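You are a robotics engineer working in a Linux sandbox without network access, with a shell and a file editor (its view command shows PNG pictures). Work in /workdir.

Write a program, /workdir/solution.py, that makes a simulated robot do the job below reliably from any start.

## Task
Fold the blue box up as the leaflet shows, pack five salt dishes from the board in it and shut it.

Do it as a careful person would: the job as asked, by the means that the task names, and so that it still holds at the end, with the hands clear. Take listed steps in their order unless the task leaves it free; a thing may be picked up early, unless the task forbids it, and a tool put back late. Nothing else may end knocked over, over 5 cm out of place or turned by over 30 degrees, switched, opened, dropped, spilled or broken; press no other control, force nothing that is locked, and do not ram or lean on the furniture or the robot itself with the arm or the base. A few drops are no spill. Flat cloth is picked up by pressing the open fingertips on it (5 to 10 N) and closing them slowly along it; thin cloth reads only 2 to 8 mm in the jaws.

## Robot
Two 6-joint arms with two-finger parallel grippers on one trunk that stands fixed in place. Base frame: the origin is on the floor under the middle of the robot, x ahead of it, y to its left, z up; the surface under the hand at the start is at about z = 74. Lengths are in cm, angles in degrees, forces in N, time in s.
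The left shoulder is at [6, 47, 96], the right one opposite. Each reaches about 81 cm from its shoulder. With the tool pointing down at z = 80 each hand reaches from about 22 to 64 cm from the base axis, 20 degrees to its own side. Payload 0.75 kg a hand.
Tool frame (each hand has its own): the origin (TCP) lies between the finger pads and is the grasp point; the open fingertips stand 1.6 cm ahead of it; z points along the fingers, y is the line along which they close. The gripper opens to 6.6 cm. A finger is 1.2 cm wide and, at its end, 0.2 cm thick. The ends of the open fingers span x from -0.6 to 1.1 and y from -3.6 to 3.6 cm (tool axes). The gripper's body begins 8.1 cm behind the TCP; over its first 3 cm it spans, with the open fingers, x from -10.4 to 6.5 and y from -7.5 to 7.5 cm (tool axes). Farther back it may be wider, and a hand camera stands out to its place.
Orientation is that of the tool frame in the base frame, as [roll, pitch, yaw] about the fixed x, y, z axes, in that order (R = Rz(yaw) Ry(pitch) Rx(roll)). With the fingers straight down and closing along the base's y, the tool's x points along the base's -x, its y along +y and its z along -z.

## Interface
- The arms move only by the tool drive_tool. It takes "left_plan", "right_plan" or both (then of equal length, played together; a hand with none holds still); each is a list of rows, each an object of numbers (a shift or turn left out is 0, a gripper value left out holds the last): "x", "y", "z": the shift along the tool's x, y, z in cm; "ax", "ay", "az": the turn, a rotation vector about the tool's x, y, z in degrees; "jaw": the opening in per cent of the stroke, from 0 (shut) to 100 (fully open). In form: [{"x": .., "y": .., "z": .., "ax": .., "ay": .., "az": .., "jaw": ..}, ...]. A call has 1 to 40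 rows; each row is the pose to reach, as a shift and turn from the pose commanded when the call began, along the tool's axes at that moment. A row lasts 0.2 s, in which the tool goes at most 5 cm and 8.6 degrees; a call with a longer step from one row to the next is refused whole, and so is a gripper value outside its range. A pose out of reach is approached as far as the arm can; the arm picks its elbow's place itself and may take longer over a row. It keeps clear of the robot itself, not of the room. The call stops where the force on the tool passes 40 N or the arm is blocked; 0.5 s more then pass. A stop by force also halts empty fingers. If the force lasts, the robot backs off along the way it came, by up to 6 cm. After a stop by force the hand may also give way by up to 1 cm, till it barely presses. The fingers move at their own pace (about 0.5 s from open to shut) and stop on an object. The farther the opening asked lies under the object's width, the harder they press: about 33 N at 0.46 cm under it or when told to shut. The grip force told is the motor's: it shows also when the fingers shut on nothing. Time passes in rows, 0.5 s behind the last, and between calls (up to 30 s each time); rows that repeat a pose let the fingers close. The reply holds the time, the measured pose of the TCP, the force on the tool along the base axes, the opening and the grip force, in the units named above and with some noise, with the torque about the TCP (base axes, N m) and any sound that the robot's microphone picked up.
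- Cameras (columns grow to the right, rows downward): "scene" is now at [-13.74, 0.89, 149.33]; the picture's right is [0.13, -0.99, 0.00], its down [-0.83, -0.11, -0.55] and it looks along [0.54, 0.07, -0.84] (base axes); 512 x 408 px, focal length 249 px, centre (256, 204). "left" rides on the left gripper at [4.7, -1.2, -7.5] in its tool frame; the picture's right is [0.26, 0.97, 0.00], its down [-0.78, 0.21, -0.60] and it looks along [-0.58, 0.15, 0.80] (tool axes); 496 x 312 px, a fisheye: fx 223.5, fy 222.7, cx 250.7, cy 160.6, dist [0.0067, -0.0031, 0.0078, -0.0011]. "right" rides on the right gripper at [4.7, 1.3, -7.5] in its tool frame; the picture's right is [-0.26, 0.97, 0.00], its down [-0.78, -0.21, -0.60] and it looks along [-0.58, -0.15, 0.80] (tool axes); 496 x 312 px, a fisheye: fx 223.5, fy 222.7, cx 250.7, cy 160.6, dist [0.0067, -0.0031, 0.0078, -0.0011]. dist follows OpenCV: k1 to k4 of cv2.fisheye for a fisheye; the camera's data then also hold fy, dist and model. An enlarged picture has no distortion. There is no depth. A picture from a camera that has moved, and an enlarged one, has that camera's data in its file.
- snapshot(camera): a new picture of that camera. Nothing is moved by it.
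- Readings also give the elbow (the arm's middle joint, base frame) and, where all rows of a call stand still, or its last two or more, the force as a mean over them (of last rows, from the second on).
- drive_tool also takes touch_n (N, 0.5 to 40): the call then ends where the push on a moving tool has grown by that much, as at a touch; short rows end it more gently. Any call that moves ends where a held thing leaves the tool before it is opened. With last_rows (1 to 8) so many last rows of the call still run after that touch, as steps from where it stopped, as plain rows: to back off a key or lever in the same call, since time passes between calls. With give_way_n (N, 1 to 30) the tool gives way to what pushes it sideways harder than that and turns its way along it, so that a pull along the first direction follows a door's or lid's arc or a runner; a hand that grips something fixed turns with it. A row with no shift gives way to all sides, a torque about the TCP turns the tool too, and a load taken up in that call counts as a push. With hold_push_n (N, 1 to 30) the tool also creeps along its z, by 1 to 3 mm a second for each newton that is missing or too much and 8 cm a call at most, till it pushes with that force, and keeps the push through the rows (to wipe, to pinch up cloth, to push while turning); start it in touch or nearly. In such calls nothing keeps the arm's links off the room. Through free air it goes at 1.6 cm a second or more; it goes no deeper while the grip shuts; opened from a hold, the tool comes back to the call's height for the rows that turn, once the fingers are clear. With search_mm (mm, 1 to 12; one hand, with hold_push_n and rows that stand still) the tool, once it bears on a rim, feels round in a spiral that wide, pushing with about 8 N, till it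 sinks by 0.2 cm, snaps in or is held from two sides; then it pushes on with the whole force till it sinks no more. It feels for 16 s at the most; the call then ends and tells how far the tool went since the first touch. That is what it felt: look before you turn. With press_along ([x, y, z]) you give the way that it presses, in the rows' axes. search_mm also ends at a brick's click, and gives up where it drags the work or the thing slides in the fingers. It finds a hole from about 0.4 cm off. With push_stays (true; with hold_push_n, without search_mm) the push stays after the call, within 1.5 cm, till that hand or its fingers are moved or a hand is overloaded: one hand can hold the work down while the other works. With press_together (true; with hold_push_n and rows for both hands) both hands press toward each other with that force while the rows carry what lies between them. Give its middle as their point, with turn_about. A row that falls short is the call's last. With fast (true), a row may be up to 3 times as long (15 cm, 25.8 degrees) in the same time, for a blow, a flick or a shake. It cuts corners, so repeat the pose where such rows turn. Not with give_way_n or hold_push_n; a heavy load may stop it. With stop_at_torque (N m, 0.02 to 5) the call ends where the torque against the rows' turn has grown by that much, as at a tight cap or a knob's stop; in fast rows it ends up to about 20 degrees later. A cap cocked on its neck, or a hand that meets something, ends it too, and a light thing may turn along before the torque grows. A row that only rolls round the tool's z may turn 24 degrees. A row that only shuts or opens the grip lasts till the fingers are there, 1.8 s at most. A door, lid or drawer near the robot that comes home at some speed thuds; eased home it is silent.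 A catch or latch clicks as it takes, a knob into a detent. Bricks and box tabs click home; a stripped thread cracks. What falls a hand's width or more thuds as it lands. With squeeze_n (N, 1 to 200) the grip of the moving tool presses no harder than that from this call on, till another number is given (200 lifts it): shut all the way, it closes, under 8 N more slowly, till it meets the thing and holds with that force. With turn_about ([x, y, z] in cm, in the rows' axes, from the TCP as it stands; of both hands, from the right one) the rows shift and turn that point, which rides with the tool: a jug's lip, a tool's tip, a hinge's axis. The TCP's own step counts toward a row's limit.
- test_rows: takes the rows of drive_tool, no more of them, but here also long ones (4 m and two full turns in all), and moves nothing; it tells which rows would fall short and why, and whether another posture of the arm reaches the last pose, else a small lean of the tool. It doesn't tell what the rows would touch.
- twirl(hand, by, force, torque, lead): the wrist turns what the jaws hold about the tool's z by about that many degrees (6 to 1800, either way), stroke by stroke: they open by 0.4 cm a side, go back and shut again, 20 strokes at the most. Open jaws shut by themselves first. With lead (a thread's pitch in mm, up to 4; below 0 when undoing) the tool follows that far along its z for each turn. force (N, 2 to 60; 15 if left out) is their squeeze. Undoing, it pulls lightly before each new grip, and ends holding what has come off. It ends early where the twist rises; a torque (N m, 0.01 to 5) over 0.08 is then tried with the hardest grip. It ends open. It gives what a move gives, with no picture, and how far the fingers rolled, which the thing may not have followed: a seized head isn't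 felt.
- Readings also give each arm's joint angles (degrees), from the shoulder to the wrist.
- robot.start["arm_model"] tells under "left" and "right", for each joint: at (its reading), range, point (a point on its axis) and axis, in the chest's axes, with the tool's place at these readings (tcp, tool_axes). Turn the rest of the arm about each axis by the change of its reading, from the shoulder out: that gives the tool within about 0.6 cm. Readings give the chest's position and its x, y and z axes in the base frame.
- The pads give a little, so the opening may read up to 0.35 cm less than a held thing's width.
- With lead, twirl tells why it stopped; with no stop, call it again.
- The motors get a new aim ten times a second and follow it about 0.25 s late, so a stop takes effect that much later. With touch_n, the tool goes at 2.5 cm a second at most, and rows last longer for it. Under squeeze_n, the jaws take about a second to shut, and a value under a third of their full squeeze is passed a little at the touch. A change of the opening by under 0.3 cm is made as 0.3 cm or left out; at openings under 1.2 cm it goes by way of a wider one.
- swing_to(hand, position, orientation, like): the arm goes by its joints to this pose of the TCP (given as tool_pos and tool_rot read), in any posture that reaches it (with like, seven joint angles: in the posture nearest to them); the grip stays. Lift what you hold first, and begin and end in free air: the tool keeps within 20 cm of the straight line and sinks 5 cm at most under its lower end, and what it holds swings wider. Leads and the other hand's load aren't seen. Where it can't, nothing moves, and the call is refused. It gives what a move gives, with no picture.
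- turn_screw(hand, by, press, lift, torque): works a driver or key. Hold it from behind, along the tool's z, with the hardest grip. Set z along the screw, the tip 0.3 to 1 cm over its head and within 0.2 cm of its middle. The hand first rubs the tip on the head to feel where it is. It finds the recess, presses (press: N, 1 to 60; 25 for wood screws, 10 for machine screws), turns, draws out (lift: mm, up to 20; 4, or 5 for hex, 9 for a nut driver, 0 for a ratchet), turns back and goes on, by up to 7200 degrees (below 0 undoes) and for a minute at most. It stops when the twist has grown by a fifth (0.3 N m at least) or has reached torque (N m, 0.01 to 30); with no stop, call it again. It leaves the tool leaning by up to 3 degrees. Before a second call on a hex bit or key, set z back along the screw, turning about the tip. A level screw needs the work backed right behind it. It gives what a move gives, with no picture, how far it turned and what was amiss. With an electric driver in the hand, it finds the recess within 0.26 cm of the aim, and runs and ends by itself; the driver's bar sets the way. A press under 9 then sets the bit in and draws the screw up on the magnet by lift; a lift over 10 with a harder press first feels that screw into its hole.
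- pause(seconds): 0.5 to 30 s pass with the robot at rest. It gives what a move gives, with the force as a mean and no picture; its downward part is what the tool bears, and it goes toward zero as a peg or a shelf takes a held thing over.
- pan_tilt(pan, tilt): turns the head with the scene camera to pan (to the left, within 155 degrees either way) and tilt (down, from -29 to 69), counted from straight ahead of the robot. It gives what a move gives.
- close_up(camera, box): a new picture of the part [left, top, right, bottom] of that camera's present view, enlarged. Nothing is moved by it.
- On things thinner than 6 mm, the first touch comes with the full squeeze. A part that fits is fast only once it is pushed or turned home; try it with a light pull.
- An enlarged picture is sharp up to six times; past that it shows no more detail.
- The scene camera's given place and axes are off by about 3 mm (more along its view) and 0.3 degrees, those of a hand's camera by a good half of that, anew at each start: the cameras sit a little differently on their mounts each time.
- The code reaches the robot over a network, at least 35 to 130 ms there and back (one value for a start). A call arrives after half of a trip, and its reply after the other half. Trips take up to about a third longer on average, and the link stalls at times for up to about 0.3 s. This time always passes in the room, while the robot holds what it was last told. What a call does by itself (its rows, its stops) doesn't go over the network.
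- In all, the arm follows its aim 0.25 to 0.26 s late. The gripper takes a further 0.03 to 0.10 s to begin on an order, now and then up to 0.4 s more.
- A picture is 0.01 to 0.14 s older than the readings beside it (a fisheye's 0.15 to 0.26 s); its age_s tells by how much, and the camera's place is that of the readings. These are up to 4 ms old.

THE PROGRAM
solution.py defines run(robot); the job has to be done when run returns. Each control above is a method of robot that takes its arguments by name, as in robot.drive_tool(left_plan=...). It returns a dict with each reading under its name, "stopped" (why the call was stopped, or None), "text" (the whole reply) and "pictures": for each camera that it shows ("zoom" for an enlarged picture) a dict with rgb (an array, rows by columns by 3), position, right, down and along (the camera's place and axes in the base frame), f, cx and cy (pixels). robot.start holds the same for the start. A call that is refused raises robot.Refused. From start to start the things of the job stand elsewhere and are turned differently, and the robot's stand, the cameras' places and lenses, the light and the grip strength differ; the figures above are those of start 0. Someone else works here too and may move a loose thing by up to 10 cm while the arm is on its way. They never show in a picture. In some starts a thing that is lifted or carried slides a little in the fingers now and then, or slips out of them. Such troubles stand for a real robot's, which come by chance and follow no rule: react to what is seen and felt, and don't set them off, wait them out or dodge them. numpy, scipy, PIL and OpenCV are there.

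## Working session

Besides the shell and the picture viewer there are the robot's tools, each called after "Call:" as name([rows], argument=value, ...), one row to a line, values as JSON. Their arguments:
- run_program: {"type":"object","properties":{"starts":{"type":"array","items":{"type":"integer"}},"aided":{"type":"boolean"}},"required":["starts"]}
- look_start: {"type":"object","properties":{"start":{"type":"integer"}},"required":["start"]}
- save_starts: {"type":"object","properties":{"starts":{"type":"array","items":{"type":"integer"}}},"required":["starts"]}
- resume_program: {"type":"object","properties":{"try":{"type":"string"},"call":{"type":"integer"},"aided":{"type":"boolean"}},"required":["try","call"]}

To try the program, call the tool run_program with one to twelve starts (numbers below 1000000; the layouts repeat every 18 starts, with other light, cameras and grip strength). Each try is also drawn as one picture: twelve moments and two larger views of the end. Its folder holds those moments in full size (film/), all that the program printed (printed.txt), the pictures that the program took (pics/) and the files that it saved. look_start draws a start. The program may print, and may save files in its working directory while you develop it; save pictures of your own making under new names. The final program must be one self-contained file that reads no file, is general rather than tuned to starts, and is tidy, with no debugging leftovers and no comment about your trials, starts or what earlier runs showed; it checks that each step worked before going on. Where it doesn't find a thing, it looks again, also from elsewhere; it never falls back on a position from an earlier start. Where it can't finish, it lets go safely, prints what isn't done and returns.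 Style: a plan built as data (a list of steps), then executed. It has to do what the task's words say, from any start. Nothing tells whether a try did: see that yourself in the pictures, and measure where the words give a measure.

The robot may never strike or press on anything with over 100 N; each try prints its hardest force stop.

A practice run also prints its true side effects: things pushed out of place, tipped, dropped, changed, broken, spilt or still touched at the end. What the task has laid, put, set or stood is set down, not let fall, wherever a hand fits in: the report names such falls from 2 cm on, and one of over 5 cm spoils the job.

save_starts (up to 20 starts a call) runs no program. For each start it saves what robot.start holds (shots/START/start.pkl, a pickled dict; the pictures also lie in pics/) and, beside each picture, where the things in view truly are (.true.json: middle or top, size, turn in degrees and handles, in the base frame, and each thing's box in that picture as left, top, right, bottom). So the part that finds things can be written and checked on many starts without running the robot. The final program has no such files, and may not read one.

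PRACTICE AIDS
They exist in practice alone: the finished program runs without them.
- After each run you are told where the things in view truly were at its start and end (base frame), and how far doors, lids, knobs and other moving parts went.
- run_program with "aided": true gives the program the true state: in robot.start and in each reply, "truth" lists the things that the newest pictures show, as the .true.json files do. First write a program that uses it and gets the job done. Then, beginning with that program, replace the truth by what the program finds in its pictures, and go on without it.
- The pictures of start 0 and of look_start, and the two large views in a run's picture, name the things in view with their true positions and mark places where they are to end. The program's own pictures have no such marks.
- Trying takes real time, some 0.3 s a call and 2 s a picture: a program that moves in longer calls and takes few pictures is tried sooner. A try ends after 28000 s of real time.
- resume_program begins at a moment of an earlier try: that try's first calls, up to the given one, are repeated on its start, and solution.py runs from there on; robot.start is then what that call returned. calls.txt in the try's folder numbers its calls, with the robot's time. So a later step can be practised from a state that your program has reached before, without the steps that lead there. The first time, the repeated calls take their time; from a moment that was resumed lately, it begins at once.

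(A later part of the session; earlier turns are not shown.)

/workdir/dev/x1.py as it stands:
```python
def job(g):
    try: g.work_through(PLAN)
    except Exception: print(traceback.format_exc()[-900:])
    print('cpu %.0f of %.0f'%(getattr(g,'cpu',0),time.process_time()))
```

View /workdir/runs/126_start122/film.png

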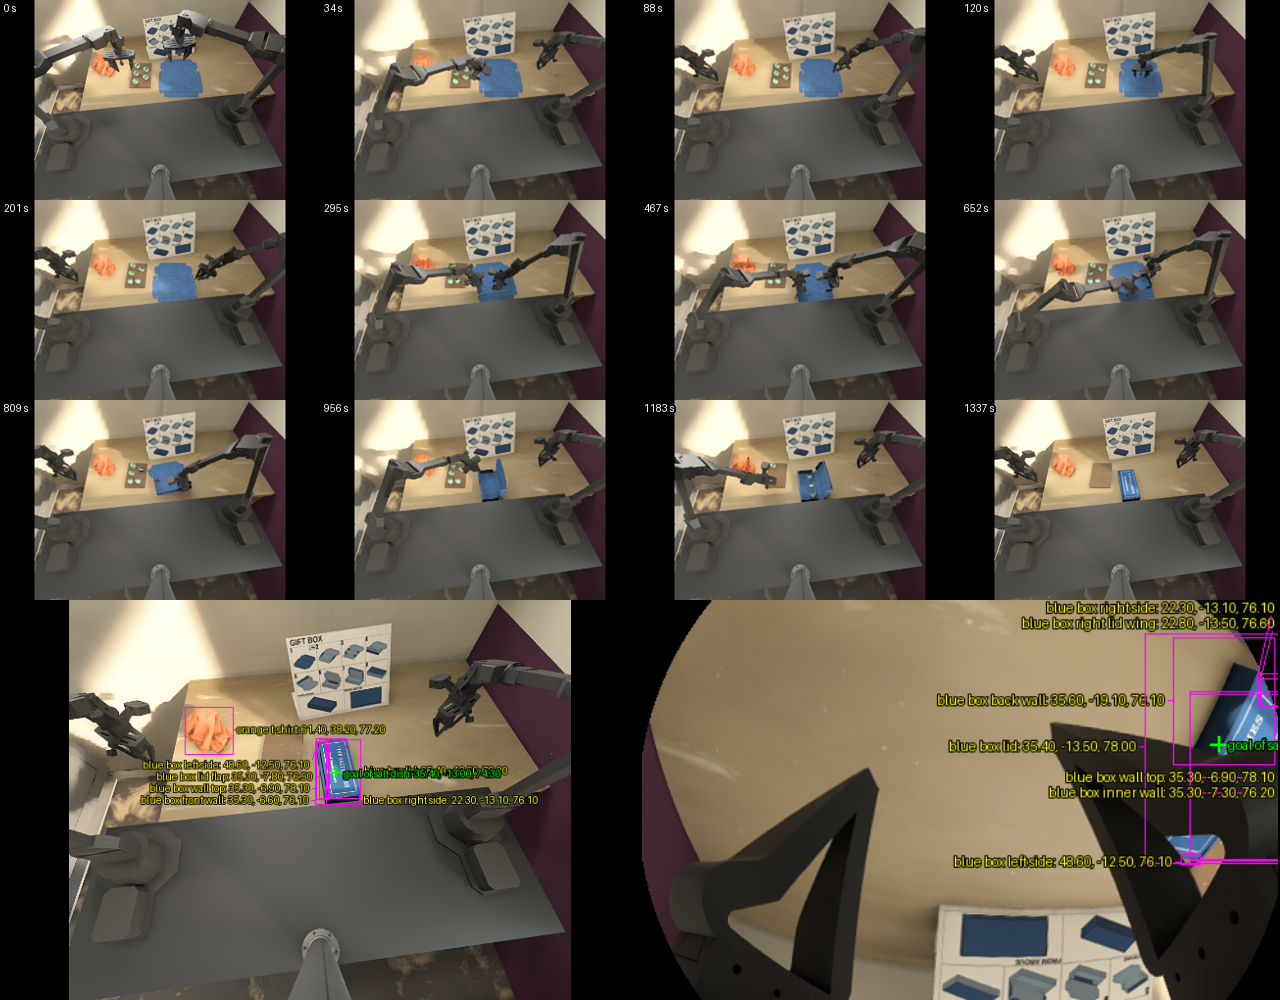

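View /workdir/runs/126_start111/film.png

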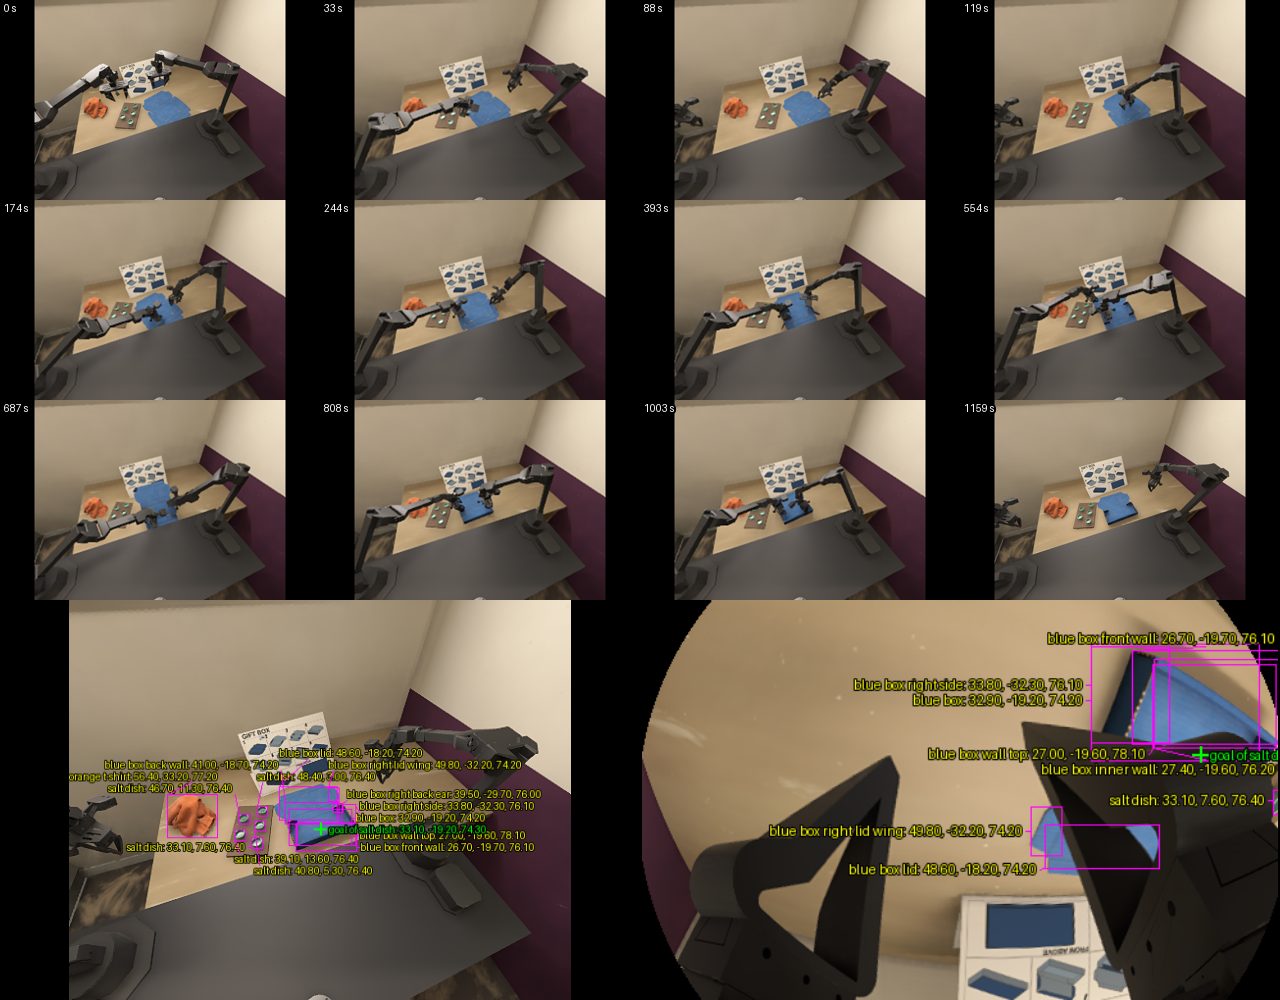

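```bash
cd /workdir && cat src/i_plan.py && grep -n "def " src/g_folds.py
```

```text
# ---------------------------------------------------------------- the plan

FLAT_PLACE = Place(vec(34.0, -17.0, 0), vec(2, 2, 9), 1.6)
OPEN_PLACE = Place(vec(35.0, -17.0, 2), vec(2, 2, 9), 1.6)
EAR_PLACE = Place(vec(36.0, -20.0, -31), vec(2, 3, 4), 1.6)
FRONT_PLACE = Place(vec(35.8, -15.0, 8), vec(1, 3, 6), 1.0)
BACK_PLACE = Place(vec(35.5, -20.5, -66), vec(2, 3, 4), 1.5)
LID_PLACE = Place(vec(35.5, -13.5, -88), vec(1.5, 2, 6), 1.5)
PACK_PLACE = Place(vec(35.5, -14.0, -88), vec(1.5, 2, 6), 1.5)

# What a step is called, where the box must be for it, what does it, the angles it should leave, the measures it must,
# the angles that it locks for good, how often it is tried again, and whether it is done even after giving up.
Step = namedtuple("Step", "name place action expect need locks tries tidying", defaults=({}, {}, {}, 4, False))
TRAY = {"front": 89, "top": 88, "inner": 91, "left side": 90.5, "right side": 91, "left front ear": 89,
        "right front ear": 89}


def side_step(side):
    return Step(f"stand the {side} side wall up", OPEN_PLACE, ("fold_side", side),
                {side + " side": 96, side + " front ear": -44, side + " back ear": -44}, {side + " side": (84, 115)})


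def ear_step(side, end, place=OPEN_PLACE):
    name = f"{side} {end} ear"
    return Step(f"turn the {name} in", place, ("fold_ear", side, end), {name: 84, side + " side": 91},
                {name: (79, 115)})


def wing_step(side):
    name = side + " wing"
    return Step(f"fold the lid's {name}", LID_PLACE, ("fold_wing", side), {name: 89}, {name: (83, 115)})


PLAN = [
    Step("push the board aside", None, ("push_board", "right", "board_aside"), need={"board_aside": (0, 2)}, tries=2),
    Step("lift the right side wall's edge", FLAT_PLACE, ("peel_side",), {"right side": 20}, {"right side": (11, 115)}),
    Step("raise the right side wall", FLAT_PLACE, ("fold_side", "right", 105, 3), {"right side": 58},
         {"right side": (42, 115)}),
    Step("start the left side wall's crease", OPEN_PLACE, ("crease_by_lever", "left side"), {"left side": 20},
         {"left side": (11, 115)}),
    side_step("left"),
    side_step("right"),
    ear_step("right", "back"),
    ear_step("right", "front"),
    ear_step("left", "front"),
    ear_step("left", "back", EAR_PLACE),
    Step("start the front wall's crease", FRONT_PLACE, ("crease_by_lever", "front"), {"front": 21},
         {"front": (11, 100)}),
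    Step("raise the front wall", FRONT_PLACE, ("raise_front",), {"front": 48}, {"front": (38, 100)}),
    Step("roll the inner wall into its slots", FRONT_PLACE, ("roll_front",), dict(front=90, top=82, inner=98),
         dict(front=(84, 100), inner=(70, 115)), locks=TRAY),
    Step("start the back wall's crease", FRONT_PLACE, ("crease_back",), {"back": 17}, {"back": (9, 100)}),
    Step("raise the back wall", BACK_PLACE, ("raise_back",), dict(back=46, lid=33), dict(back=(32, 100), lid=(25, 70))),
    wing_step("right"),
    wing_step("left"),
    Step("fold the lid's flap", LID_PLACE, ("fold_tuck",), dict(back=31, lid=32, tuck=67), {"tuck": (48, 85)}),
    *[Step(f"pack dish {count}", PACK_PLACE, ("pack_dish",), need={"dishes": (count, DISH_COUNT)}, tries=6)
      for count in range(1, DISH_COUNT + 1)],
    Step("shut the lid", PACK_PLACE, ("shut_lid",), dict(back=88, lid=93, tuck=86), dict(back=(82, 96), lid=(85, 102))),
    Step("push the board back", None, ("push_board", "left", "board_back"), need={"board_back": (0, 1)}, tidying=True),
]


class Job(Packer):
    """Carries the plan out."""

    place = None

    def measure(self, name):
        if name in self.box.angles:
            return self.box.angles[name]
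        return len(self.packed) if name == "dishes" else np.linalg.norm(getattr(self, name)())

    def meets(self, need):
        return all(low <= self.measure(name) <= high for name, (low, high) in need.items())

    def bring_to(self, place, leeway):
        """Move the box to the best free place, unless it lies within some centimetres of it."""
        standing = self.box.angles["right side"] > 40
        for _ in range(3 if place else 0):
            poses = self.way_to(place, standing)
            distance, angle = apart(self.box.pose, poses[-1])
            if distance < leeway and angle < 3.5 * leeway:
                return
            (self.carry if standing else self.drag)(poses)
            self.look()
            leeway = 2.0

    def carry_out(self, step):
        leeway, reason = 2.0 if step.place is not self.place else 4.0, "it does not stay as it should"
        self.place, self.caution = step.place, 0.0
        for _ in range(step.tries + 1):
            if self.meets(step.need):
                break
            expect = step.expect
            try:
                self.bring_to(step.place, leeway)
                getattr(self, step.action[0])(*step.action[1:])
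            except (Moved, Cramped) as trouble:
                leeway, reason = 0.7, trouble
                self.note("trouble", trouble)
                continue
            except Blocked as trouble:
                reason, self.caution = trouble, self.caution + 0.3
                expect = {name: self.box.angles[name] for name in expect}
                self.note("trouble", trouble)
                self.back_off()
                self.look(expect)
                self.park_both()
            self.look(expect)
            if "dishes" in step.need:
                self.count_dishes()
        if not self.meets(step.need):
            raise Trouble(reason)
        self.box, self.locked = self.box.folded(step.locks), [*self.locked, *step.locks]

    def attempt(self, name, action, *arguments):
        """Whether something could be done; if not, the hands let go and the reason is told."""
        try:
            action(*arguments)
            return True
        except (Trouble, self.robot.Refused) as trouble:
            print(f"Could not {name}: {trouble}.")
        self.back_off()
        return False

    def work_through(self, plan):
        """Do the steps in their order. Once one has failed, only tidy up, and tell what is left."""
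        if not (self.attempt("find the box", self.find_blank_and_calibrate)
                and self.attempt("find the dishes", self.survey)):
            return print("Nothing is done.")
        undone = []
        for step in plan:
            if (undone and not step.tidying) or not self.attempt(step.name, self.carry_out, step):
                undone.append(step.name)
        self.attempt("take the hands away", self.park_both)
        print("Not done: " + "; ".join(undone) if undone else "The box is folded, packed and shut.")


def run(robot):
    Job(robot).work_through(PLAN)
7:def settled(held):
15:    def floor_spots(self, side, xs, nearest):
20:    def drag(self, poses):
22:        def slide(heading, lean):
37:    def side_grip(self, x, lean):
42:    def carry(self, poses):
46:        def slide(along, lean):
49:            def way(pose, gap=0.0, back=0.0):
63:    def peel_side(self):
67:        def edge(bank, x, lean, level=0.05):
70:            def way(angle, off, up=0.0, push=0.0, down=0.0):
94:    def fold_side(self, side, peak=171, wait=8):
98:        def overbend(out, bank, heading, x, gap=2.4):
101:            def way(angle, off=0.0):
115:    def fold_ear(self, side, end):
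121:        def ear(peak, lean, heading):
125:            def way(angle, gap=0.0):
142:    def pin_for(self, stroke, name, spots):
147:        def pin(spot, turn, lean, bank):
154:    def crease_by_lever(self, name):
159:        def lever(angle, lean):
162:            def way(tip, gap=0.0):
184:    def lifting(self, wall, name, spot, reach, gives, R, touched):
188:        def way(t, off=0.0):
193:        def beside(way):
201:    def raise_front(self):
202:        def under_flap(x, heading, bank, lean):
211:    def straddling(self, pose, spare, box):
219:    def roll_front(self):
222:        def roll(turn, y, lean):
231:            def way(t):
241:            def raising(t, off=0.0):
246:            def rolled(x, z, bank, spare=0.0):
287:    def crease_back(self):
289:        def tipping(angle, y, lean):
290:            def way(tip, gap=0.0):
310:    def gripping(self, box, name, spot, slant=0.0, gap=0.0, down=0.0):
316:    def raise_back(self):
321:        def swing(peak, tilt, y, turn):
322:            def way(back, lid, slant=0.0, spare=0.0):
341:    def fold_wing(self, side):
345:        def swing(tilt, turn, peak=164):
348:            def way(angle, gap=0.0):
355:            def over(way, up, before=0.0):
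369:    def lean_on_front(self, stroke):
374:        def rest(spin, y, lean, turn):
382:    def fold_tuck(self):
384:        def turning(shape, y, lean, turn):
388:            def way(angle, share, gap=0.0, lead=0.0):
408:    def lid_way(self, back, lid, lean, turn, off=0.0):
418:    def shut_lid(self):
421:        def lowering(lean, turn):
431:        def guiding(heading, y, spin, lean):
432:            def ways(*places):
441:        def lower(lid, backing, most):
```

```bash
cd /workdir && cat src/g_folds.py
```

```text
FLAP = ("front", "top", "inner")
# x and z of the fingertip on the inner wall, and the hand's bank: to lever the tabs along, and to stroke them down
LEVERING = ((-4.1, 0.5, 22), (-4.4, 0.55, 30), (-4.75, 0.65, 37), (-5.1, 0.8, 40), (-5.5, 1.0, 41))
ROCKING = ((-5.4, 1.9, 2), (-5.45, 1.1, 32))


def settled(held):
    """The angle to which a crease springs back after it was held for some seconds."""
    return 0.635 * held - 7


class Folder(Surveyor):
    """The folds of the leaflet."""

    def floor_spots(self, side, xs, nearest):
        """Places on the floor for a holding hand, from `nearest` back toward its own side."""
        s = SIGN[side]
        return [(x, y) for y in np.arange(nearest, 9.1 * s, 1.5 * s) for x in xs]

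    def drag(self, poses):
        """Slide the flat blank to a new place under two fingertips, which cannot turn it."""
        def slide(heading, lean):
            press = self.pressing(3.0, 0, heading, lean, 0, STROKE, [self.box], ("floor",))
            hold = inverse(self.box.pose) @ press.work[0].pose
            ways = [Way(pose @ hold, STROKE, box=Box(pose, self.box.angles)) for pose in poses]
            return press._replace(work=ways, leave=[self.above(ways[-1])])

        self.park("left")
        stroke = slide(*self.choose("right", slide, product((0, 30, 60, -30), (0, 12, 24))))
        self.press("right", stroke, 8.0)
        pulls = 3.0 * unit(np.diff(np.array(poses)[:, :3, 3], axis=0)) - 8.0 * Z_AXIS
        self.go("right", [way._replace(force=pull) for way, pull in zip(stroke.work[1:], pulls)], speed=4,
                mode=PRESSING)
        self.holding["right"], self.box = None, stroke.work[-1].box
        self.go("right", stroke.leave, mode=PRESSING)

    def side_grip(self, x, lean):
        """The frame, in the box's axes, of fingers on both faces of the right side wall."""
        return inverse(self.box.pose) @ self.box.frames()["right side"] @ frame(
            rot((90, 0, 0)) @ hand(0, lean), (x, -HALF_Y - 1.2, CARD / 2))

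    def carry(self, poses):
        """Take the box by a standing wall and slide it to a new place."""
        rolled = self.box.angles["inner"] > 70

        def slide(along, lean):
            grip = frame(hand(90, lean), (0.3 - HALF_X, along, 1.4)) if rolled else self.side_grip(along, lean)

            def way(pose, gap=0.0, back=0.0):
                return Way(pose @ grip @ frame(p=(0, 0, -back)), gap, box=Box(pose, self.box.angles))

            over, off = way(self.box.pose, 2.8, 3.8), way(poses[-1], 2.8, 3.8)
            return Stroke([self.above(over, 8), over, way(self.box.pose, 2.8)],
                          [way(pose) for pose in poses],
                          [way(poses[-1], 2.8), off, self.above(off, 8)],
                          FLAP + ("right front ear",) if rolled else ("right side", "floor"))

        self.park("left")
        variants = product((-3, -7, 2), (5, 15, -5)) if rolled else product((0, 2), (0, -12, 12))
        self.perform("right", slide, self.choose("right", slide, variants), 0.5)
        self.box = Box(poses[-1], self.box.angles)

    def peel_side(self):
        """Slide a fingertip along the table against the right side's edge, and lift the edge by friction."""
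        name = "right side"

        def edge(bank, x, lean, level=0.05):
            R = self.box.hand(0, lean, bank)

            def way(angle, off, up=0.0, push=0.0, down=0.0):
                box = self.box.folded({name: angle})
                panel = box.frames()[name]
                point = apply(panel, (x, -SIDE_TOP - off, level)) + up * Z_AXIS
                return Way(frame(R, point + R[:, 1] * STROKE / 2), STROKE, push * panel[:3, 1] - down * Z_AXIS, box)

            return Stroke([self.above(way(0, 0.5)), way(0, 0.5, 0.7)],
                          [way(0, 0.5), way(0, 0.5, down=5), way(0, 0.5, down=1.5), way(0, 0, down=1.5),
                           way(0, -0.05, push=4, down=1.5), way(3, -0.08, push=4.5), way(7, -0.08, push=7)]
                          + [way(angle, -0.1, push=8) for angle in range(14, 43, 7)],
                          [way(42, 0), way(42, 1.3), self.above(way(42, 1.3), 5)],
                          (name, "right front ear", "right back ear"))

        variant = self.choose("right", edge, product((10, 13), (0, 3, -3), (0, -10, 10)), enough=1.4)
        self.hold_for("right", edge(*variant), self.floor_spots("left", (0,), -1.0))
        stroke = self.begin("right", edge, variant)
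        landed = self.go("right", stroke.work[:2], speed=2, mode=PRESSING)[2]
        stroke = edge(*variant, 0.06 + np.clip(landed, -0.25, 0.3))
        self.go("right", stroke.work[2:5], speed=1, mode=PRESSING)
        self.go("right", stroke.work[5:], speed=1.3, mode=PRESSING)
        self.wait(3)
        self.check("right")
        self.go("right", stroke.leave, speed=5, mode=PRESSING)

    def fold_side(self, side, peak=171, wait=8):
        """Bend a side wall well past where it is to stand, since it springs back."""
        s, name = SIGN[side], side + " side"

        def overbend(out, bank, heading, x, gap=2.4):
            R, start = self.box.hand(heading, 0, -s * bank), self.box.angles[name]

            def way(angle, off=0.0):
                return self.finger_way(self.box.folded({name: angle}), name, (x, s * (HALF_Y + 3.0)), R, s, gap, off)

            first = way(start, 0.4)
            first = first._replace(pose=shifted(first.pose, out * s * self.box.pose[:3, 1]))
            back = [way(angle) for angle in np.linspace(peak, 0.58 * peak, 6)[1:]] + [way(0.5 * peak, 0.8)]
            return Stroke([self.above(first), first],
                          [way(start, 0.3)] + [way(t) for t in np.r_[start + 5:min(peak, 120):9, 120:peak:2, peak]],
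                          back + [self.above(back[-1])], (name, side + " front ear", side + " back ear"))

        variant = self.choose(side, overbend, product((1.5, 1.05), (30, 24, 36), (0, -12, 12), (0, -3, 3)))
        self.hold_for(side, overbend(*variant), self.floor_spots(OTHER[side], (0,), 1.0 * s))
        self.perform(side, overbend, variant, wait)

    def fold_ear(self, side, end):
        """Pinch an ear from above and swing it in by the wrist, well past square."""
        s, e, name = SIGN[side], {"front": -1, "back": 1}[end], f"{side} {end} ear"
        hold = {"left front ear": ([(17, 12.5), (15, 12.5)], ("lid", "left wing")),
                "left back ear": ([(-11, 8), (-8.5, 8)], FLAP)}.get(name, [self.floor_spots("left", (0,), 3.0)])

        def ear(peak, lean, heading):
            start, wall = self.box.angles[name], self.box.angles[side + " side"]
            spot, turn = (e * (EAR_X + 2.8), s * (HALF_Y + 2.0), CARD / 2), rot((-90 * s, 0, 0)) @ hand(heading, lean)

            def way(angle, gap=0.0):
                share = np.interp(angle - max(start, 0), (0, 30), (0, 1)) * (gap == 0)
                box = self.box.folded({name: angle, side + " side": wall + share * (90.5 - wall)})
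                panel = box.frames()[name]
                return Way(frame(panel[:3, :3] @ turn, apply(panel, spot)), gap, -3.0 * share * Z_AXIS, box)

            around, done = way(start, 3.0), way(settled(peak), 2.0)
            return Stroke([self.above(around, 7.5), self.above(around, 4.8), around],
                          [way(t) for t in np.r_[start:peak:7, peak]],
                          [way(t) for t in np.linspace(peak, settled(peak), 7)[1:]] + [done, self.above(done, 7.5)],
                          (name, side + " side"))

        peaks = (152, 144) if self.box.angles[name] > 40 else (152, 144, 125, 100)
        variant = self.choose("right", ear, product(peaks, (0, -12, 12), (0, 180)), enough=0.65)
        self.hold_for("right", ear(*variant), *hold)
        self.perform("right", ear, variant, 7)

    def pin_for(self, stroke, name, spots):
        """The left hand's shut fingertips hold a panel on the table, close to its crease."""
        other = arm_cloud(self.arms["right"], all_ways(stroke))
        boxes = [way.box for way in stroke.work[::-3]]

        def pin(spot, turn, lean, bank):
            heading = self.bearing("left", self.box.at(*spot, 0)) + turn
            return self.pressing(*spot, heading, lean, bank, 0.0, boxes, (name, "floor"))

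        variant = self.choose("left", pin, product(spots, (0, -25, 25, -50), (12, 24, 36), (0, 12, -12)), other)
        self.press("left", pin(*variant), 16.0)

    def crease_by_lever(self, name):
        """Start a crease of the floor: the left hand pins the panel, the right one lifts the floor by its side."""
        x, share, pins = {"left side": (2.5, 1.0, [(x, HALF_Y + 1.2) for x in (2, 0, 4)]),
                          "front": (2.8, 0.6, [(-HALF_X - 1.2, y) for y in (1, 4, 6)])}[name]

        def lever(angle, lean):
            grip = self.side_grip(x, -lean)

            def way(tip, gap=0.0):
                box = self.box.tipped(name, tip)
                R = (self.box.tipped(name, share * tip).pose @ grip)[:3, :3]
                return Way(frame(R, box.at(*grip[:3, 3])), gap, box=box)

            around = way(0, 2.5)
            over = around._replace(pose=around.pose @ frame(p=(0, 0, -3.8)))
            return Stroke([self.above(over, 9), over, around], [way(t) for t in np.linspace(0, angle, 9)],
                          [around, over, self.above(over, 9)], ("right side", "floor"))

        variant = self.choose("right", lever, product((50, 44), (15, 5, -5, 25) if share < 1 else (0, -12, 12)))
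        self.pin_for(lever(*variant), name, pins)
        stroke = self.begin("right", lever, variant, speed=6)
        self.pinch("right", stroke.work[0])
        self.go("right", stroke.work[1:], speed=6, mode=LOADED)
        self.wait(6)
        self.check("right")
        self.go("right", stroke.work[:3:-1], speed=10, mode=LOADED)
        self.let_go("left")
        self.go("right", stroke.work[3::-1], speed=8, mode=LOADED)
        self.go("right", stroke.leave, mode=PRESSING)

    def lifting(self, wall, name, spot, reach, gives, R, touched):
        """A finger goes under a flap from the right and pushes a wall up against the ears."""
        start = self.box.angles[wall]

        def way(t, off=0.0):
            box = self.box.folded({wall: start + t * (90 - start)})
            box = box.folded({flap: box.angles[flap] + t * give for flap, give in gives.items()})
            return self.finger_way(box, name, spot, R, -1, off=off)

        def beside(way):
            return way._replace(pose=shifted(way.pose, -(spot[1] + reach + 1.3) * self.box.pose[:3, 1]))

        first, back = way(0, 0.3), [way(t) for t in (0.85, 0.7, 0.55)] + [way(0.4, 0.3)]
        return Stroke([self.above(beside(first), 9), beside(first)],
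                      [first] + [way(t) for t in np.linspace(0.08, 1, 10)],
                      back + [beside(back[-1]), self.above(beside(back[-1]), 11)], touched)

    def raise_front(self):
        def under_flap(x, heading, bank, lean):
            return self.lifting("front", "inner", (x, -11.3), 12.6, {"top": 7, "inner": 5},
                                self.box.hand(heading, lean, bank), FLAP)

        variant = self.choose("right", under_flap, [(x, heading, *tilt) for x, heading, tilt in product(
            (-12.4, -11.5), (10, 25, 40), ((30, 0), (30, -12), (40, -12), (40, -24)))])
        self.hold_for("right", under_flap(*variant), self.floor_spots("left", (4.5, 2.5, 0.5), 3.0), ("back",))
        self.perform("right", under_flap, variant, 5)

    def straddling(self, pose, spare, box):
        """From a frame with shut fingers inside the front wall, the way with the other finger `spare` before it."""
        local = inverse(box.pose) @ pose
        wall = apply(inverse(local),
                     [(-HALF_X - CARD / 2, local[1, 3], z) for z in (min(WALL, local[2, 3]), WALL + 0.2)])
        gap = (wall[:, 1] + 0.096 * np.minimum(wall[:, 2], 0)).max() + spare
        return Way(pose @ frame(p=(0, gap / 2, 0)), gap, box=box)

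    def roll_front(self):
        """One finger rolls the inner wall over the ears until its tabs meet the floor. A pinch that leans over
        more and more levers them along to their slots, and rocking the pinch strokes them down until they click."""
        def roll(turn, y, lean):
            front, top, inner = [self.box.angles[name] for name in FLAP]
            curled = front + top + inner > 120
            top, inner = (0.58 * (top + inner), 0.42 * (top + inner)) if curled else (top, inner)
            shapes = [(front, top, inner, 0, 2.9), (90, top + 6, inner + 4, -18, 3.2),
                      (91, max(45, top + 8), max(8, inner + 6), -18 - 6 * curled, 2.7),
                      (90, 85, max(15, inner + 12), -3, 2.8),
                      (89, 97, max(35, inner + 12), 12, 3.2), (89, 97, 54, 20, 3.7)]

            def way(t):
                *angles, bank, along = [np.interp(t, range(len(shapes)), values) for values in zip(*shapes)]
                box = self.box.folded(dict(zip(FLAP, angles)))
                R = box.hand(np.interp(t, (2.5, 4), (102, 90)), lean, bank)
                pose = self.finger_way(box, "inner", (-TOP_END - along, y), R, -1, 0.0).pose
                if t < 3 and not curled:
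                    gap = np.interp(t, (0.5, 2.25), (0, way(3).gap))
                    return Way(pose @ frame(p=(0, gap / 2, 0)), gap, box=box)
                return self.straddling(pose, np.interp(t, (3.5, 5), (-0.6 if curled else 0.7, 0.4)), box)

            def raising(t, off=0.0):
                box = self.box.folded(dict(zip(FLAP, (front + t * (88 - front), top, inner))))
                R = box.hand(102, lean, -8 - 18 * t)
                return self.finger_way(box, "front", (-HALF_X - 3.2, y), R, 1, STROKE, off)

            def rolled(x, z, bank, spare=0.0):
                box = self.box.folded(dict(zip(FLAP, (90, 80, 100))))
                return self.straddling(frame(box.hand(90, lean, bank), box.at(x, y, z)), spare, box)

            if curled:
                first, lead = raising(0, 0.8), [raising(t, -0.6 * t) for t in np.linspace(0, 1, 5)]
                lead += [way(t) for t in np.linspace(2, 2.75, 4)]
            else:
                edge, crease = apply(inverse(self.box.pose) @ self.box.frames()["inner"],
                                     [(-INNER_END, y, 0), (-TOP_END, y, 0)])
                before = self.box.at(min(edge[0], crease[0]) - 1.5, y, edge[2] - 1.4)
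                first = Way(frame(self.box.hand(90, lean, 10), before), 0.0, box=self.box)
                lead = [way(t) for t in np.linspace(0.25, 2.75, 11)]
            opened = rolled(-4.6, 1.8, 3, 0.8)
            return flipped(Stroke([self.above(first, 11), first],
                                  lead + [way(t) for t in np.linspace(3, 5, 9)]
                                  + [rolled(*place) for place in LEVERING + ROCKING],
                                  [rolled(-5.2, 1.5, 32, 0.3), opened, self.above(opened, 10)],
                                  FLAP + ("right front ear",)), turn)

        variant = self.choose("right", roll, product((180, 0), (-7.0,), (-12, -5, -20, 5)), enough=0.8)
        self.hold_for("right", roll(*variant), self.floor_spots("left", (6.3, 4.5), 3.0), ("back", "lid"), 20.0)
        stroke = self.begin("right", roll, variant)
        *rolling, low = stroke.work[:-len(LEVERING + ROCKING)]
        pinches = stroke.work[-len(LEVERING + ROCKING):]
        self.heard, self.box = "", self.box.folded(dict(zip(FLAP, (52, 48, 20))))
        self.go("right", rolling, speed=4, mode=LOADED, settle=1)
        self.go("right", [low._replace(force=-4 * Z_AXIS)], speed=2, mode=PRESSING)
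        self.check("right")
        for way in pinches[:len(LEVERING)]:
            self.go("right", [Way(way.pose, 0.0, -3 * Z_AXIS)], speed=3, mode=PRESSING, dwell=3)
            self.check("right")
        at_slots = self.arms["right"].gap < pinches[len(LEVERING) - 1].gap + 0.4
        for way in pinches[len(LEVERING):] * 3:
            if at_slots and "click" not in self.heard:
                self.go("right", [Way(way.pose, 0.0)], speed=1.5, mode=PRESSING, dwell=3)
                self.check("right")
        self.go("right", stroke.leave, speed=6, mode=PRESSING)
        if "click" not in self.heard:
            raise Blocked("the tabs do not click into their slots")

    def crease_back(self):
        """Start the back wall's crease: take the box by its front wall and tip it over that crease."""
        def tipping(angle, y, lean):
            def way(tip, gap=0.0):
                box = self.box.tipped("back", tip)
                return Way(box.pose @ frame(hand(90, lean, np.interp(tip, (0, 12), (0, 6))), (-HALF_X + 0.3, y, 1.2)),
                           gap, box=box)

            around = way(0, 3.0)
            return Stroke([self.above(around, 8), self.above(around, 5), around],
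                          [way(t) for t in np.linspace(0, angle, 11)], [around, self.above(around, 8)],
                          FLAP + ("right front ear", "floor"))

        self.park("left")
        variant = self.choose("right", tipping, product((48, 42, 36), (-4, -8), (5, 15, -5)))
        stroke = self.begin("right", tipping, variant, speed=6)
        self.pinch("right", stroke.work[0])
        self.go("right", stroke.work[1:], speed=6, mode=LOADED)
        self.wait(6)
        self.check("right")
        self.go("right", stroke.work[-2::-1], speed=8, mode=LOADED)
        self.go("right", stroke.leave, mode=PRESSING)

    def gripping(self, box, name, spot, slant=0.0, gap=0.0, down=0.0):
        """The fingers on both faces of a panel of the lid, pointing toward the back wall."""
        panel = box.frames()[name]
        return Way(frame(panel[:3, :3] @ rot_y(90) @ hand(90, 0, slant), apply(panel, (*spot, CARD / 2))),
                   gap, -down * Z_AXIS, box)

    def raise_back(self):
        """Pinch the lid's end and swing it up until the back wall meets the ears, then on over the box,
        so that afterwards the lid stands upright by itself."""
        back, lid, depth = self.box.angles["back"], self.box.angles["lid"], 5.3

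        def swing(peak, tilt, y, turn):
            def way(back, lid, slant=0.0, spare=0.0):
                gap = max(0.0, depth * (sind(-slant) - 0.096 * cosd(slant))) + 2 * spare
                box = self.box.folded({"back": back, "lid": lid})
                way = self.gripping(box, "lid", (TUCK_END - depth, y), slant, gap)
                return way._replace(pose=way.pose @ frame(p=(0, spare - gap / 2, 0)))

            slant = min(0.0, back + lid + tilt - 90)
            around, done = way(back, lid, slant, 1.0), way(48, settled(peak), 0, 1.3)
            behind = around._replace(pose=shifted(around.pose, (depth + 1) * around.box.frames()["lid"][:3, 0]))
            return flipped(Stroke([self.above(behind, 12), behind, around],
                                  [way(angle, lid) for angle in np.linspace(back - slant, 90, 8)]
                                  + [way(90, angle, -5) for angle in np.linspace(lid + 6, peak, 9)],
                                  [way(90 - 42 * t, peak + t * (settled(peak) - peak)) for t in np.linspace(0.15, 1, 7)]
                                  + [done, self.above(done, 20)], ("lid", "tuck")), turn)

        self.park("left")
        variant = self.choose("right", swing, product((68, 62), (60, 50, 40), (-2, -6, 3), (0, 180)), enough=0.6)
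        self.perform("right", swing, variant, 8, speed=5)

    def fold_wing(self, side):
        """Pinch a wing of the lid from above and swing it in by the wrist."""
        s, name = SIGN[side], side + " wing"

        def swing(tilt, turn, peak=164):
            start, back = self.box.angles[name], self.box.angles["back"]

            def way(angle, gap=0.0):
                share = np.interp(angle - start, (0, 40), (0, 1))
                box = self.box.folded({name: angle, "back": back + 10 * share * (gap == 0),
                                       "tuck": min(0.0, 150 - 1.3 * angle)})
                way = self.gripping(box, name, (18.8, s * 15.15), 0, gap)
                return way._replace(pose=way.pose @ frame(rot_y(s * np.interp(angle, (70, 125), (tilt, 30)))))

            def over(way, up, before=0.0):
                return way._replace(pose=shifted(way.pose, way.box.frames()["lid"][:3, :3] @ (up, 0, before)))

            around, done = way(start, 3.0), way(settled(peak), 2.0)
            return flipped(Stroke([over(around, 2.5, 5 * cosd(min(start, 90)) + 2), over(around, 2.5), around],
                                  [way(t) for t in np.r_[start:peak:7, peak]],
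                                  [way(t) for t in np.linspace(peak, settled(peak), 7)[1:]]
                                  + [done, over(done, 2.5), over(done, 3, 4)],
                                  (name, "tuck", "lid")), turn)

        variant = self.choose("right", swing, product((30, 20, 10, 0), (90 - 90 * s, 90 + 90 * s)), enough=0.6)
        self.lean_on_front(swing(*variant))
        self.perform("right", swing, variant, 8)

    def lean_on_front(self, stroke):
        """The left hand's shut fingers press on the top of the front wall."""
        other = arm_cloud(self.arms["right"], all_ways(stroke)[::2] + stroke.work[-1:])
        boxes = [way.box for way in stroke.work[::-4]]

        def rest(spin, y, lean, turn):
            heading = self.bearing("left", self.box.at(-HALF_X, y, 0)) + turn
            return flipped(self.pressing(-HALF_X + 0.4 + 0.5 * cosd(heading), y, heading, lean, 0, 0.0, boxes, FLAP,
                                         WALL + 0.15), spin)

        variant = self.choose("left", rest, product((0, 90, -90), (0, -5, 5, -9, 9), (25, 40), (0, -25, 25)), other)
        self.press("left", rest(*variant), 12.0)

    def fold_tuck(self):
        """Pinch the lid's front flap and turn it inward, drawing the lid back to give the hand room."""
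        def turning(shape, y, lean, turn):
            peak, low = shape
            back, lid, start = [self.box.angles[name] for name in ("back", "lid", "tuck")]

            def way(angle, share, gap=0.0, lead=0.0):
                share = 1 + share * (low / (back + lid) - 1)
                box = self.box.folded({"back": share * back, "lid": share * lid, "tuck": angle})
                way = self.gripping(box, "tuck", (LID_END + 0.9, y), -lead, gap)
                return way._replace(pose=way.pose @ frame(rot_y(-lean)))

            around, done = way(start, 0, 2.6), way(settled(peak), 0.4, 2.2)
            over, off = [way._replace(pose=way.pose @ frame(p=(0, 0, -4))) for way in (around, done)]
            return flipped(Stroke([self.above(over, 21), over, around],
                                  [way(start + t * (peak - start), t ** 2, 0, 5 * (t > 0))
                                   for t in np.linspace(0, 1, 14)],
                                  [way(peak + t * (settled(peak) - peak), 1 - 0.6 * t)
                                   for t in np.linspace(0, 1, 7)[1:]]
                                  + [done, off], ("tuck", "lid")), turn)

        variant = self.choose("right", turning,
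                              product(((115, 45), (115, 35), (115, 25), (105, 25)), (4, -4), (0, 15), (0, 180)))
        self.lean_on_front(turning(*variant))
        self.perform("right", turning, variant, 6, speed=6)

    def lid_way(self, back, lid, lean, turn, off=0.0):
        """One finger on the lid's outer face, the other behind the back wall as soon as it gets there.
        Until then the first one pushes near the hinge, so that the wall rises before the lid comes down."""
        box = self.box.folded({"back": back, "lid": lid})
        along, gap = np.interp(lid, (42, 60), (3.0, 5.7)), np.interp(lid, (42, 60), (4.8, STROKE))
        spot = apply(inverse(box.pose) @ box.frames()["lid"], (BEND_X + along, 0, -off))
        bank = np.degrees(np.arccos(np.clip((HALF_X + CARD / 2 - spot[0]) / gap, 0, 1)))
        R = hand(90, lean, min(bank, np.interp(back, (31, 60), (53, 58))))
        return Way(box.pose @ frame(R, spot - R[:, 1] * gap / 2) @ frame(rot_z(turn)), gap, box=box)

    def shut_lid(self):
        """The right hand brings the lid down and backs the hinge. The left one keeps the box from sliding
        and guides the flap in, whose spring then holds the lid."""
        def lowering(lean, turn):
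            shapes = list(np.linspace((31, 30), (90, 42), 9)) + [(90, 60), (90, 70)]
            first = self.lid_way(*shapes[0], lean, turn, 1.2)
            behind = first._replace(pose=first.pose @ frame(p=(0, 0, -3)))
            work = [self.lid_way(*shape, lean, turn) for shape in shapes]
            return Stroke([self.above(behind, 8), behind, first], work, [], ("lid", "back"))

        variant = self.choose("right", lowering, product((0, 15, -15), (0, 180)))
        other = arm_cloud(self.arms["right"], all_ways(lowering(*variant))[::2])

        def guiding(heading, y, spin, lean):
            def ways(*places):
                return [Way(frame(self.box.hand(heading, lean) @ rot_z(spin), self.box.at(x, y, z)), 0.0)
                        for x, z in places]

            return Stroke(ways((-8.3, 7.5), (-7.6, 2.5), (-6.5, 2.5)),
                          ways((-8.3, 2.7), (-8.3, 6.9), (-6.9, 6.9), (-5.85, 6.5), (-5.15, 6.05), (-4.45, 5.9),
                               (-4.7, 5.1)),
                          ways((-6.0, 5.3), (-7.6, 5.3), (-7.6, 2.5), (-6.5, 2.5)), ())

        def lower(lid, backing, most):
            """Press harder until the finger has come down as far as that angle takes it; tells what is missing."""
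            way = self.lid_way(90, lid, *variant)
            inward = way.box.frames()["lid"][:3, 2]
            for _ in range(4):
                force = push[0] * inward - backing * self.box.pose[:3, 0]
                missing = -self.go("right", [way._replace(force=force)], speed=2, mode=PRESSING) @ inward
                if missing < 0.12 or push[0] >= most:
                    break
                push[0] = min(most, push[0] + 1 + 5 * missing)
            self.note("lower", lid, round(missing, 2), round(push[0], 1))
            self.check("right")
            return missing

        posture = self.choose("left", guiding, product((15, 25, 5, -10), (0, -4, -8), (-90, 90), (45, 52)), other)
        guide = self.begin("left", guiding, posture, speed=5)
        work, sprung, push = self.begin("right", lowering, variant).work, self.box.angles, [2.0]
        work = [way._replace(force=-np.interp(way.box.angles["back"], (65, 90), (0, 5)) * self.box.pose[:3, 0])
                for way in work]
        self.go("right", work[:6], speed=4, mode=LOADED)
        self.go("right", work[6:9], speed=3, mode=PRESSING)
        for backing in (3, 6, 1):
            lower(60, backing, 2)
            if lower(70, 1, 10) < 0.5:
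                break
            push[0] = 2.0
            self.go("right", [self.lid_way(88, 36, *variant), work[8]], speed=3, mode=PRESSING)
        else:
            raise Blocked("the lid's wings do not pass the ears")
        self.box = work[-1].box
        self.look()
        guide = guiding(*posture)
        self.go("left", guide.work[:3], speed=4, settle=1)
        self.go("left", guide.work[3:6], speed=3, settle=1)
        self.check("left")
        lower(75, 0, 12)
        self.go("left", guide.work[6:], speed=2, mode=LOADED)
        self.check("left")
        lower(80, 0, 12)
        self.go("left", guide.leave, speed=4)
        if lower(85, 0, 14) < 0.4:
            lower(91, 0, 14)
            self.wait(12)
        self.go("right", [self.above(self.lid_way(90, 90, *variant), 14)], speed=5, mode=PRESSING)
        self.go("left", guide.enter[::-1], mode=PRESSING)
        self.box = self.box.folded(dict(back=50, lid=46, tuck=sprung["tuck"]))
        self.wait(4)
```

```bash
cd /workdir && sed -n 1,3p runs/126_start111/calls.txt | cut -c1-300; echo; sed -n 270,551p runs/126_start111/calls.txt | cut -c1-130; ls runs/126_start111/pics | wc -l; cat dev/res.py; cat dev/full.py | head -50
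```

```text
1 3.6 s drive_tool
2 7.9 s drive_tool
3 8.0 s snapshot

270 550.2 s pause
271 550.2 s snapshot
272 554.5 s drive_tool
273 559.8 s drive_tool
274 565.2 s drive_tool
275 565.3 s close_up
276 567.2 s drive_tool
277 568.0 s drive_tool
278 569.3 s drive_tool
279 572.5 s drive_tool
280 573.5 s pause
281 575.5 s drive_tool
282 575.5 s close_up
283 581.8 s drive_tool
284 581.8 s close_up
285 583.1 s drive_tool
286 583.9 s drive_tool
287 586.0 s drive_tool
288 593.5 s drive_tool
289 599.2 s drive_tool
290 599.2 s close_up
291 601.1 s drive_tool
292 601.9 s drive_tool
293 603.2 s drive_tool
294 610.6 s drive_tool
295 616.0 s drive_tool
296 623.5 s pause
297 628.9 s drive_tool
298 628.9 s close_up
299 630.0 s pause
300 630.0 s snapshot
301 631.1 s pause
302 631.1 s snapshot
303 635.2 s drive_tool
304 640.8 s drive_tool
305 646.6 s drive_tool
306 646.7 s close_up
307 648.5 s drive_tool
308 649.2 s drive_tool
309 650.5 s drive_tool
310 654.9 s drive_tool
311 655.9 s pause
312 657.9 s drive_tool
313 657.9 s close_up
314 661.2 s drive_tool
315 668.0 s drive_tool
316 668.1 s close_up
317 669.4 s drive_tool
318 670.2 s drive_tool
319 672.1 s drive_tool
320 674.7 s drive_tool
321 674.7 s close_up
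322 677.3 s drive_tool
323 678.8 s drive_tool
324 680.9 s drive_tool
325 687.4 s pause
326 689.0 s drive_tool
327 690.9 s drive_tool
328 692.3 s drive_tool
329 694.0 s drive_tool
330 694.1 s close_up
331 695.1 s pause
332 695.2 s snapshot
333 696.2 s pause
334 696.3 s snapshot
335 701.6 s drive_tool
336 701.6 s close_up
337 703.1 s drive_tool
338 703.9 s drive_tool
339 705.9 s drive_tool
340 708.6 s drive_tool
341 708.7 s close_up
342 710.7 s drive_tool
343 711.4 s drive_tool
344 716.2 s drive_tool
345 721.7 s pause
346 725.7 s drive_tool
347 725.7 s close_up
348 726.8 s pause
349 726.9 s snapshot
350 727.9 s pause
351 728.0 s snapshot
352 731.3 s drive_tool
353 731.4 s close_up
354 733.2 s drive_tool
355 733.9 s drive_tool
356 739.3 s drive_tool
357 744.8 s pause
358 747.6 s drive_tool
359 747.6 s close_up
360 748.7 s pause
361 748.7 s snapshot
362 749.8 s pause
363 749.8 s snapshot
364 754.1 s drive_tool
365 755.5 s drive_tool
366 755.5 s close_up
367 757.1 s drive_tool
368 757.9 s drive_tool
369 760.0 s drive_tool
370 767.4 s drive_tool
371 770.5 s drive_tool
372 770.6 s close_up
373 772.2 s drive_tool
374 773.0 s drive_tool
375 779.6 s drive_tool
376 780.4 s drive_tool
377 781.2 s drive_tool
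378 783.0 s drive_tool
379 784.5 s drive_tool
380 786.1 s drive_tool
381 788.0 s drive_tool
382 789.5 s drive_tool
383 792.3 s drive_tool
384 794.8 s drive_tool
385 798.4 s drive_tool
386 798.4 s close_up
387 799.5 s pause
388 799.5 s snapshot
389 800.6 s pause
390 800.6 s snapshot
391 806.5 s drive_tool
392 807.8 s drive_tool
393 807.9 s close_up
394 809.6 s drive_tool
395 810.4 s drive_tool
396 812.5 s drive_tool
397 819.9 s drive_tool
398 823.9 s drive_tool
399 823.9 s close_up
400 826.0 s drive_tool
401 826.7 s drive_tool
402 832.7 s drive_tool
403 833.4 s drive_tool
404 834.2 s drive_tool
405 835.9 s drive_tool
406 837.5 s drive_tool
407 839.0 s drive_tool
408 840.4 s drive_tool
409 841.7 s drive_tool
410 844.5 s drive_tool
411 847.0 s drive_tool
412 849.6 s drive_tool
413 852.6 s drive_tool
414 855.2 s drive_tool
415 857.8 s drive_tool
416 861.3 s drive_tool
417 863.0 s drive_tool
418 865.2 s drive_tool
419 865.2 s close_up
420 866.3 s pause
421 866.3 s snapshot
422 867.4 s pause
423 867.4 s snapshot
424 876.2 s drive_tool
425 881.8 s drive_tool
426 881.8 s close_up
427 889.6 s drive_tool
428 889.7 s close_up
429 891.0 s drive_tool
430 891.8 s drive_tool
431 893.9 s drive_tool
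432 899.7 s drive_tool
433 899.8 s close_up
434 901.7 s drive_tool
435 902.5 s drive_tool
436 908.4 s drive_tool
437 909.2 s drive_tool
438 909.9 s drive_tool
439 911.6 s drive_tool
440 913.2 s drive_tool
441 914.8 s drive_tool
442 916.1 s drive_tool
443 917.5 s drive_tool
444 920.2 s drive_tool
445 922.8 s drive_tool
446 925.3 s drive_tool
447 927.9 s drive_tool
448 930.4 s drive_tool
449 933.0 s drive_tool
450 936.5 s drive_tool
451 938.3 s drive_tool
452 940.4 s drive_tool
453 940.5 s close_up
454 941.5 s pause
455 941.6 s snapshot
456 942.6 s pause
457 942.7 s snapshot
458 951.6 s drive_tool
459 957.1 s drive_tool
460 957.3 s close_up
461 965.0 s drive_tool
462 965.1 s close_up
463 966.4 s drive_tool
464 967.2 s drive_tool
465 969.3 s drive_tool
466 975.1 s drive_tool
467 975.2 s close_up
468 977.1 s drive_tool
469 977.9 s drive_tool
470 983.6 s drive_tool
471 984.4 s drive_tool
472 985.1 s drive_tool
473 986.9 s drive_tool
474 988.4 s drive_tool
475 990.0 s drive_tool
476 991.3 s drive_tool
477 992.7 s drive_tool
478 995.4 s drive_tool
479 998.0 s drive_tool
480 1000.5 s drive_tool
481 1003.1 s drive_tool
482 1005.6 s drive_tool
483 1008.2 s drive_tool
484 1011.7 s drive_tool
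485 1013.5 s drive_tool
486 1015.6 s drive_tool
487 1015.7 s close_up
488 1016.7 s pause
489 1016.8 s snapshot
490 1017.8 s pause
491 1017.9 s snapshot
492 1026.7 s drive_tool
493 1032.4 s drive_tool
494 1032.4 s close_up
495 1040.2 s drive_tool
496 1040.2 s close_up
497 1041.6 s drive_tool
498 1042.5 s drive_tool
499 1044.7 s drive_tool
500 1050.5 s drive_tool
501 1050.5 s close_up
502 1052.3 s drive_tool
503 1053.0 s drive_tool
504 1059.0 s drive_tool
505 1059.7 s drive_tool
506 1061.0 s drive_tool
507 1062.7 s drive_tool
508 1064.3 s drive_tool
509 1065.8 s drive_tool
510 1067.2 s drive_tool
511 1068.5 s drive_tool
512 1071.3 s drive_tool
513 1073.8 s drive_tool
514 1076.4 s drive_tool
515 1078.9 s drive_tool
516 1081.5 s drive_tool
517 1084.0 s drive_tool
518 1087.6 s drive_tool
519 1089.3 s drive_tool
520 1091.5 s drive_tool
521 1091.5 s close_up
522 1092.6 s pause
523 1092.6 s snapshot
524 1093.7 s pause
525 1093.7 s snapshot
526 1103.3 s drive_tool
527 1108.9 s drive_tool
528 1108.9 s close_up
529 1111.6 s drive_tool
530 1113.3 s drive_tool
531 1114.7 s drive_tool
532 1116.2 s drive_tool
533 1116.3 s close_up
534 1122.9 s drive_tool
535 1124.8 s drive_tool
536 1125.6 s drive_tool
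537 1129.5 s drive_tool
538 1131.7 s drive_tool
539 1138.7 s drive_tool
540 1138.7 s close_up
541 1139.2 s close_up
542 1140.2 s close_up
543 1140.4 s close_up
544 1147.4 s drive_tool
545 1149.5 s drive_tool
546 1150.2 s drive_tool
547 1152.2 s drive_tool
548 1154.3 s drive_tool
549 1158.1 s drive_tool
550 1158.1 s close_up
551 1158.6 s close_up
282
"""res.py RUNPREFIX STEP [LAST]: a stub that resumes any start of that run at that step (found by the robot's pose)"""
import sys
run,k=sys.argv[1],int(sys.argv[2]); last=int(sys.argv[3]) if len(sys.argv)>3 else k
extra=sys.argv[4] if len(sys.argv)>4 else 'pass'
open('/workdir/solution.py','w').write(f'''import sys; sys.path.insert(0,'/workdir/dev')
from h2 import *
def run(robot):
    best=None
    for f in glob.glob('/workdir/runs/{run}*/s{k:02d}.pkl'):
        o,n=pickle.load(open(f,'rb'))
        e=sum(np.abs(np.delete(vec(*robot.start[s+"_joint angles"]),2)-o['arms'][s].joints).sum() for s in SIDES)
        if best is None or e<best[0]: best=e,f.split('/')[-2]
    g=load(robot,best[1]+'/s{k:02d}'); g.held=True; print('from',best[1],round(best[0],1))
    {extra}
    try:
        for st in PLAN[{k}:{last}+1]:
            if not g.attempt(st.name,g.carry_out,st): print('FAILED',st.name); break
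    except Exception: print(traceback.format_exc()[-900:])
''')
import glob,pickle,re
for f in sorted(glob.glob(f'/workdir/runs/{run}*/log.txt')):
    m=re.search(rf'^{k}\.\w+ c(\d+)',open(f).read(),re.M)
    if m: print(f.split('/')[-2],m.group(1))
import sys; sys.path.insert(0,'/workdir/dev')
from h2 import *
exec(open('/workdir/dev/x1.py').read())
def run(robot):
    g=fresh(robot); g.held=False
    job(g)
```

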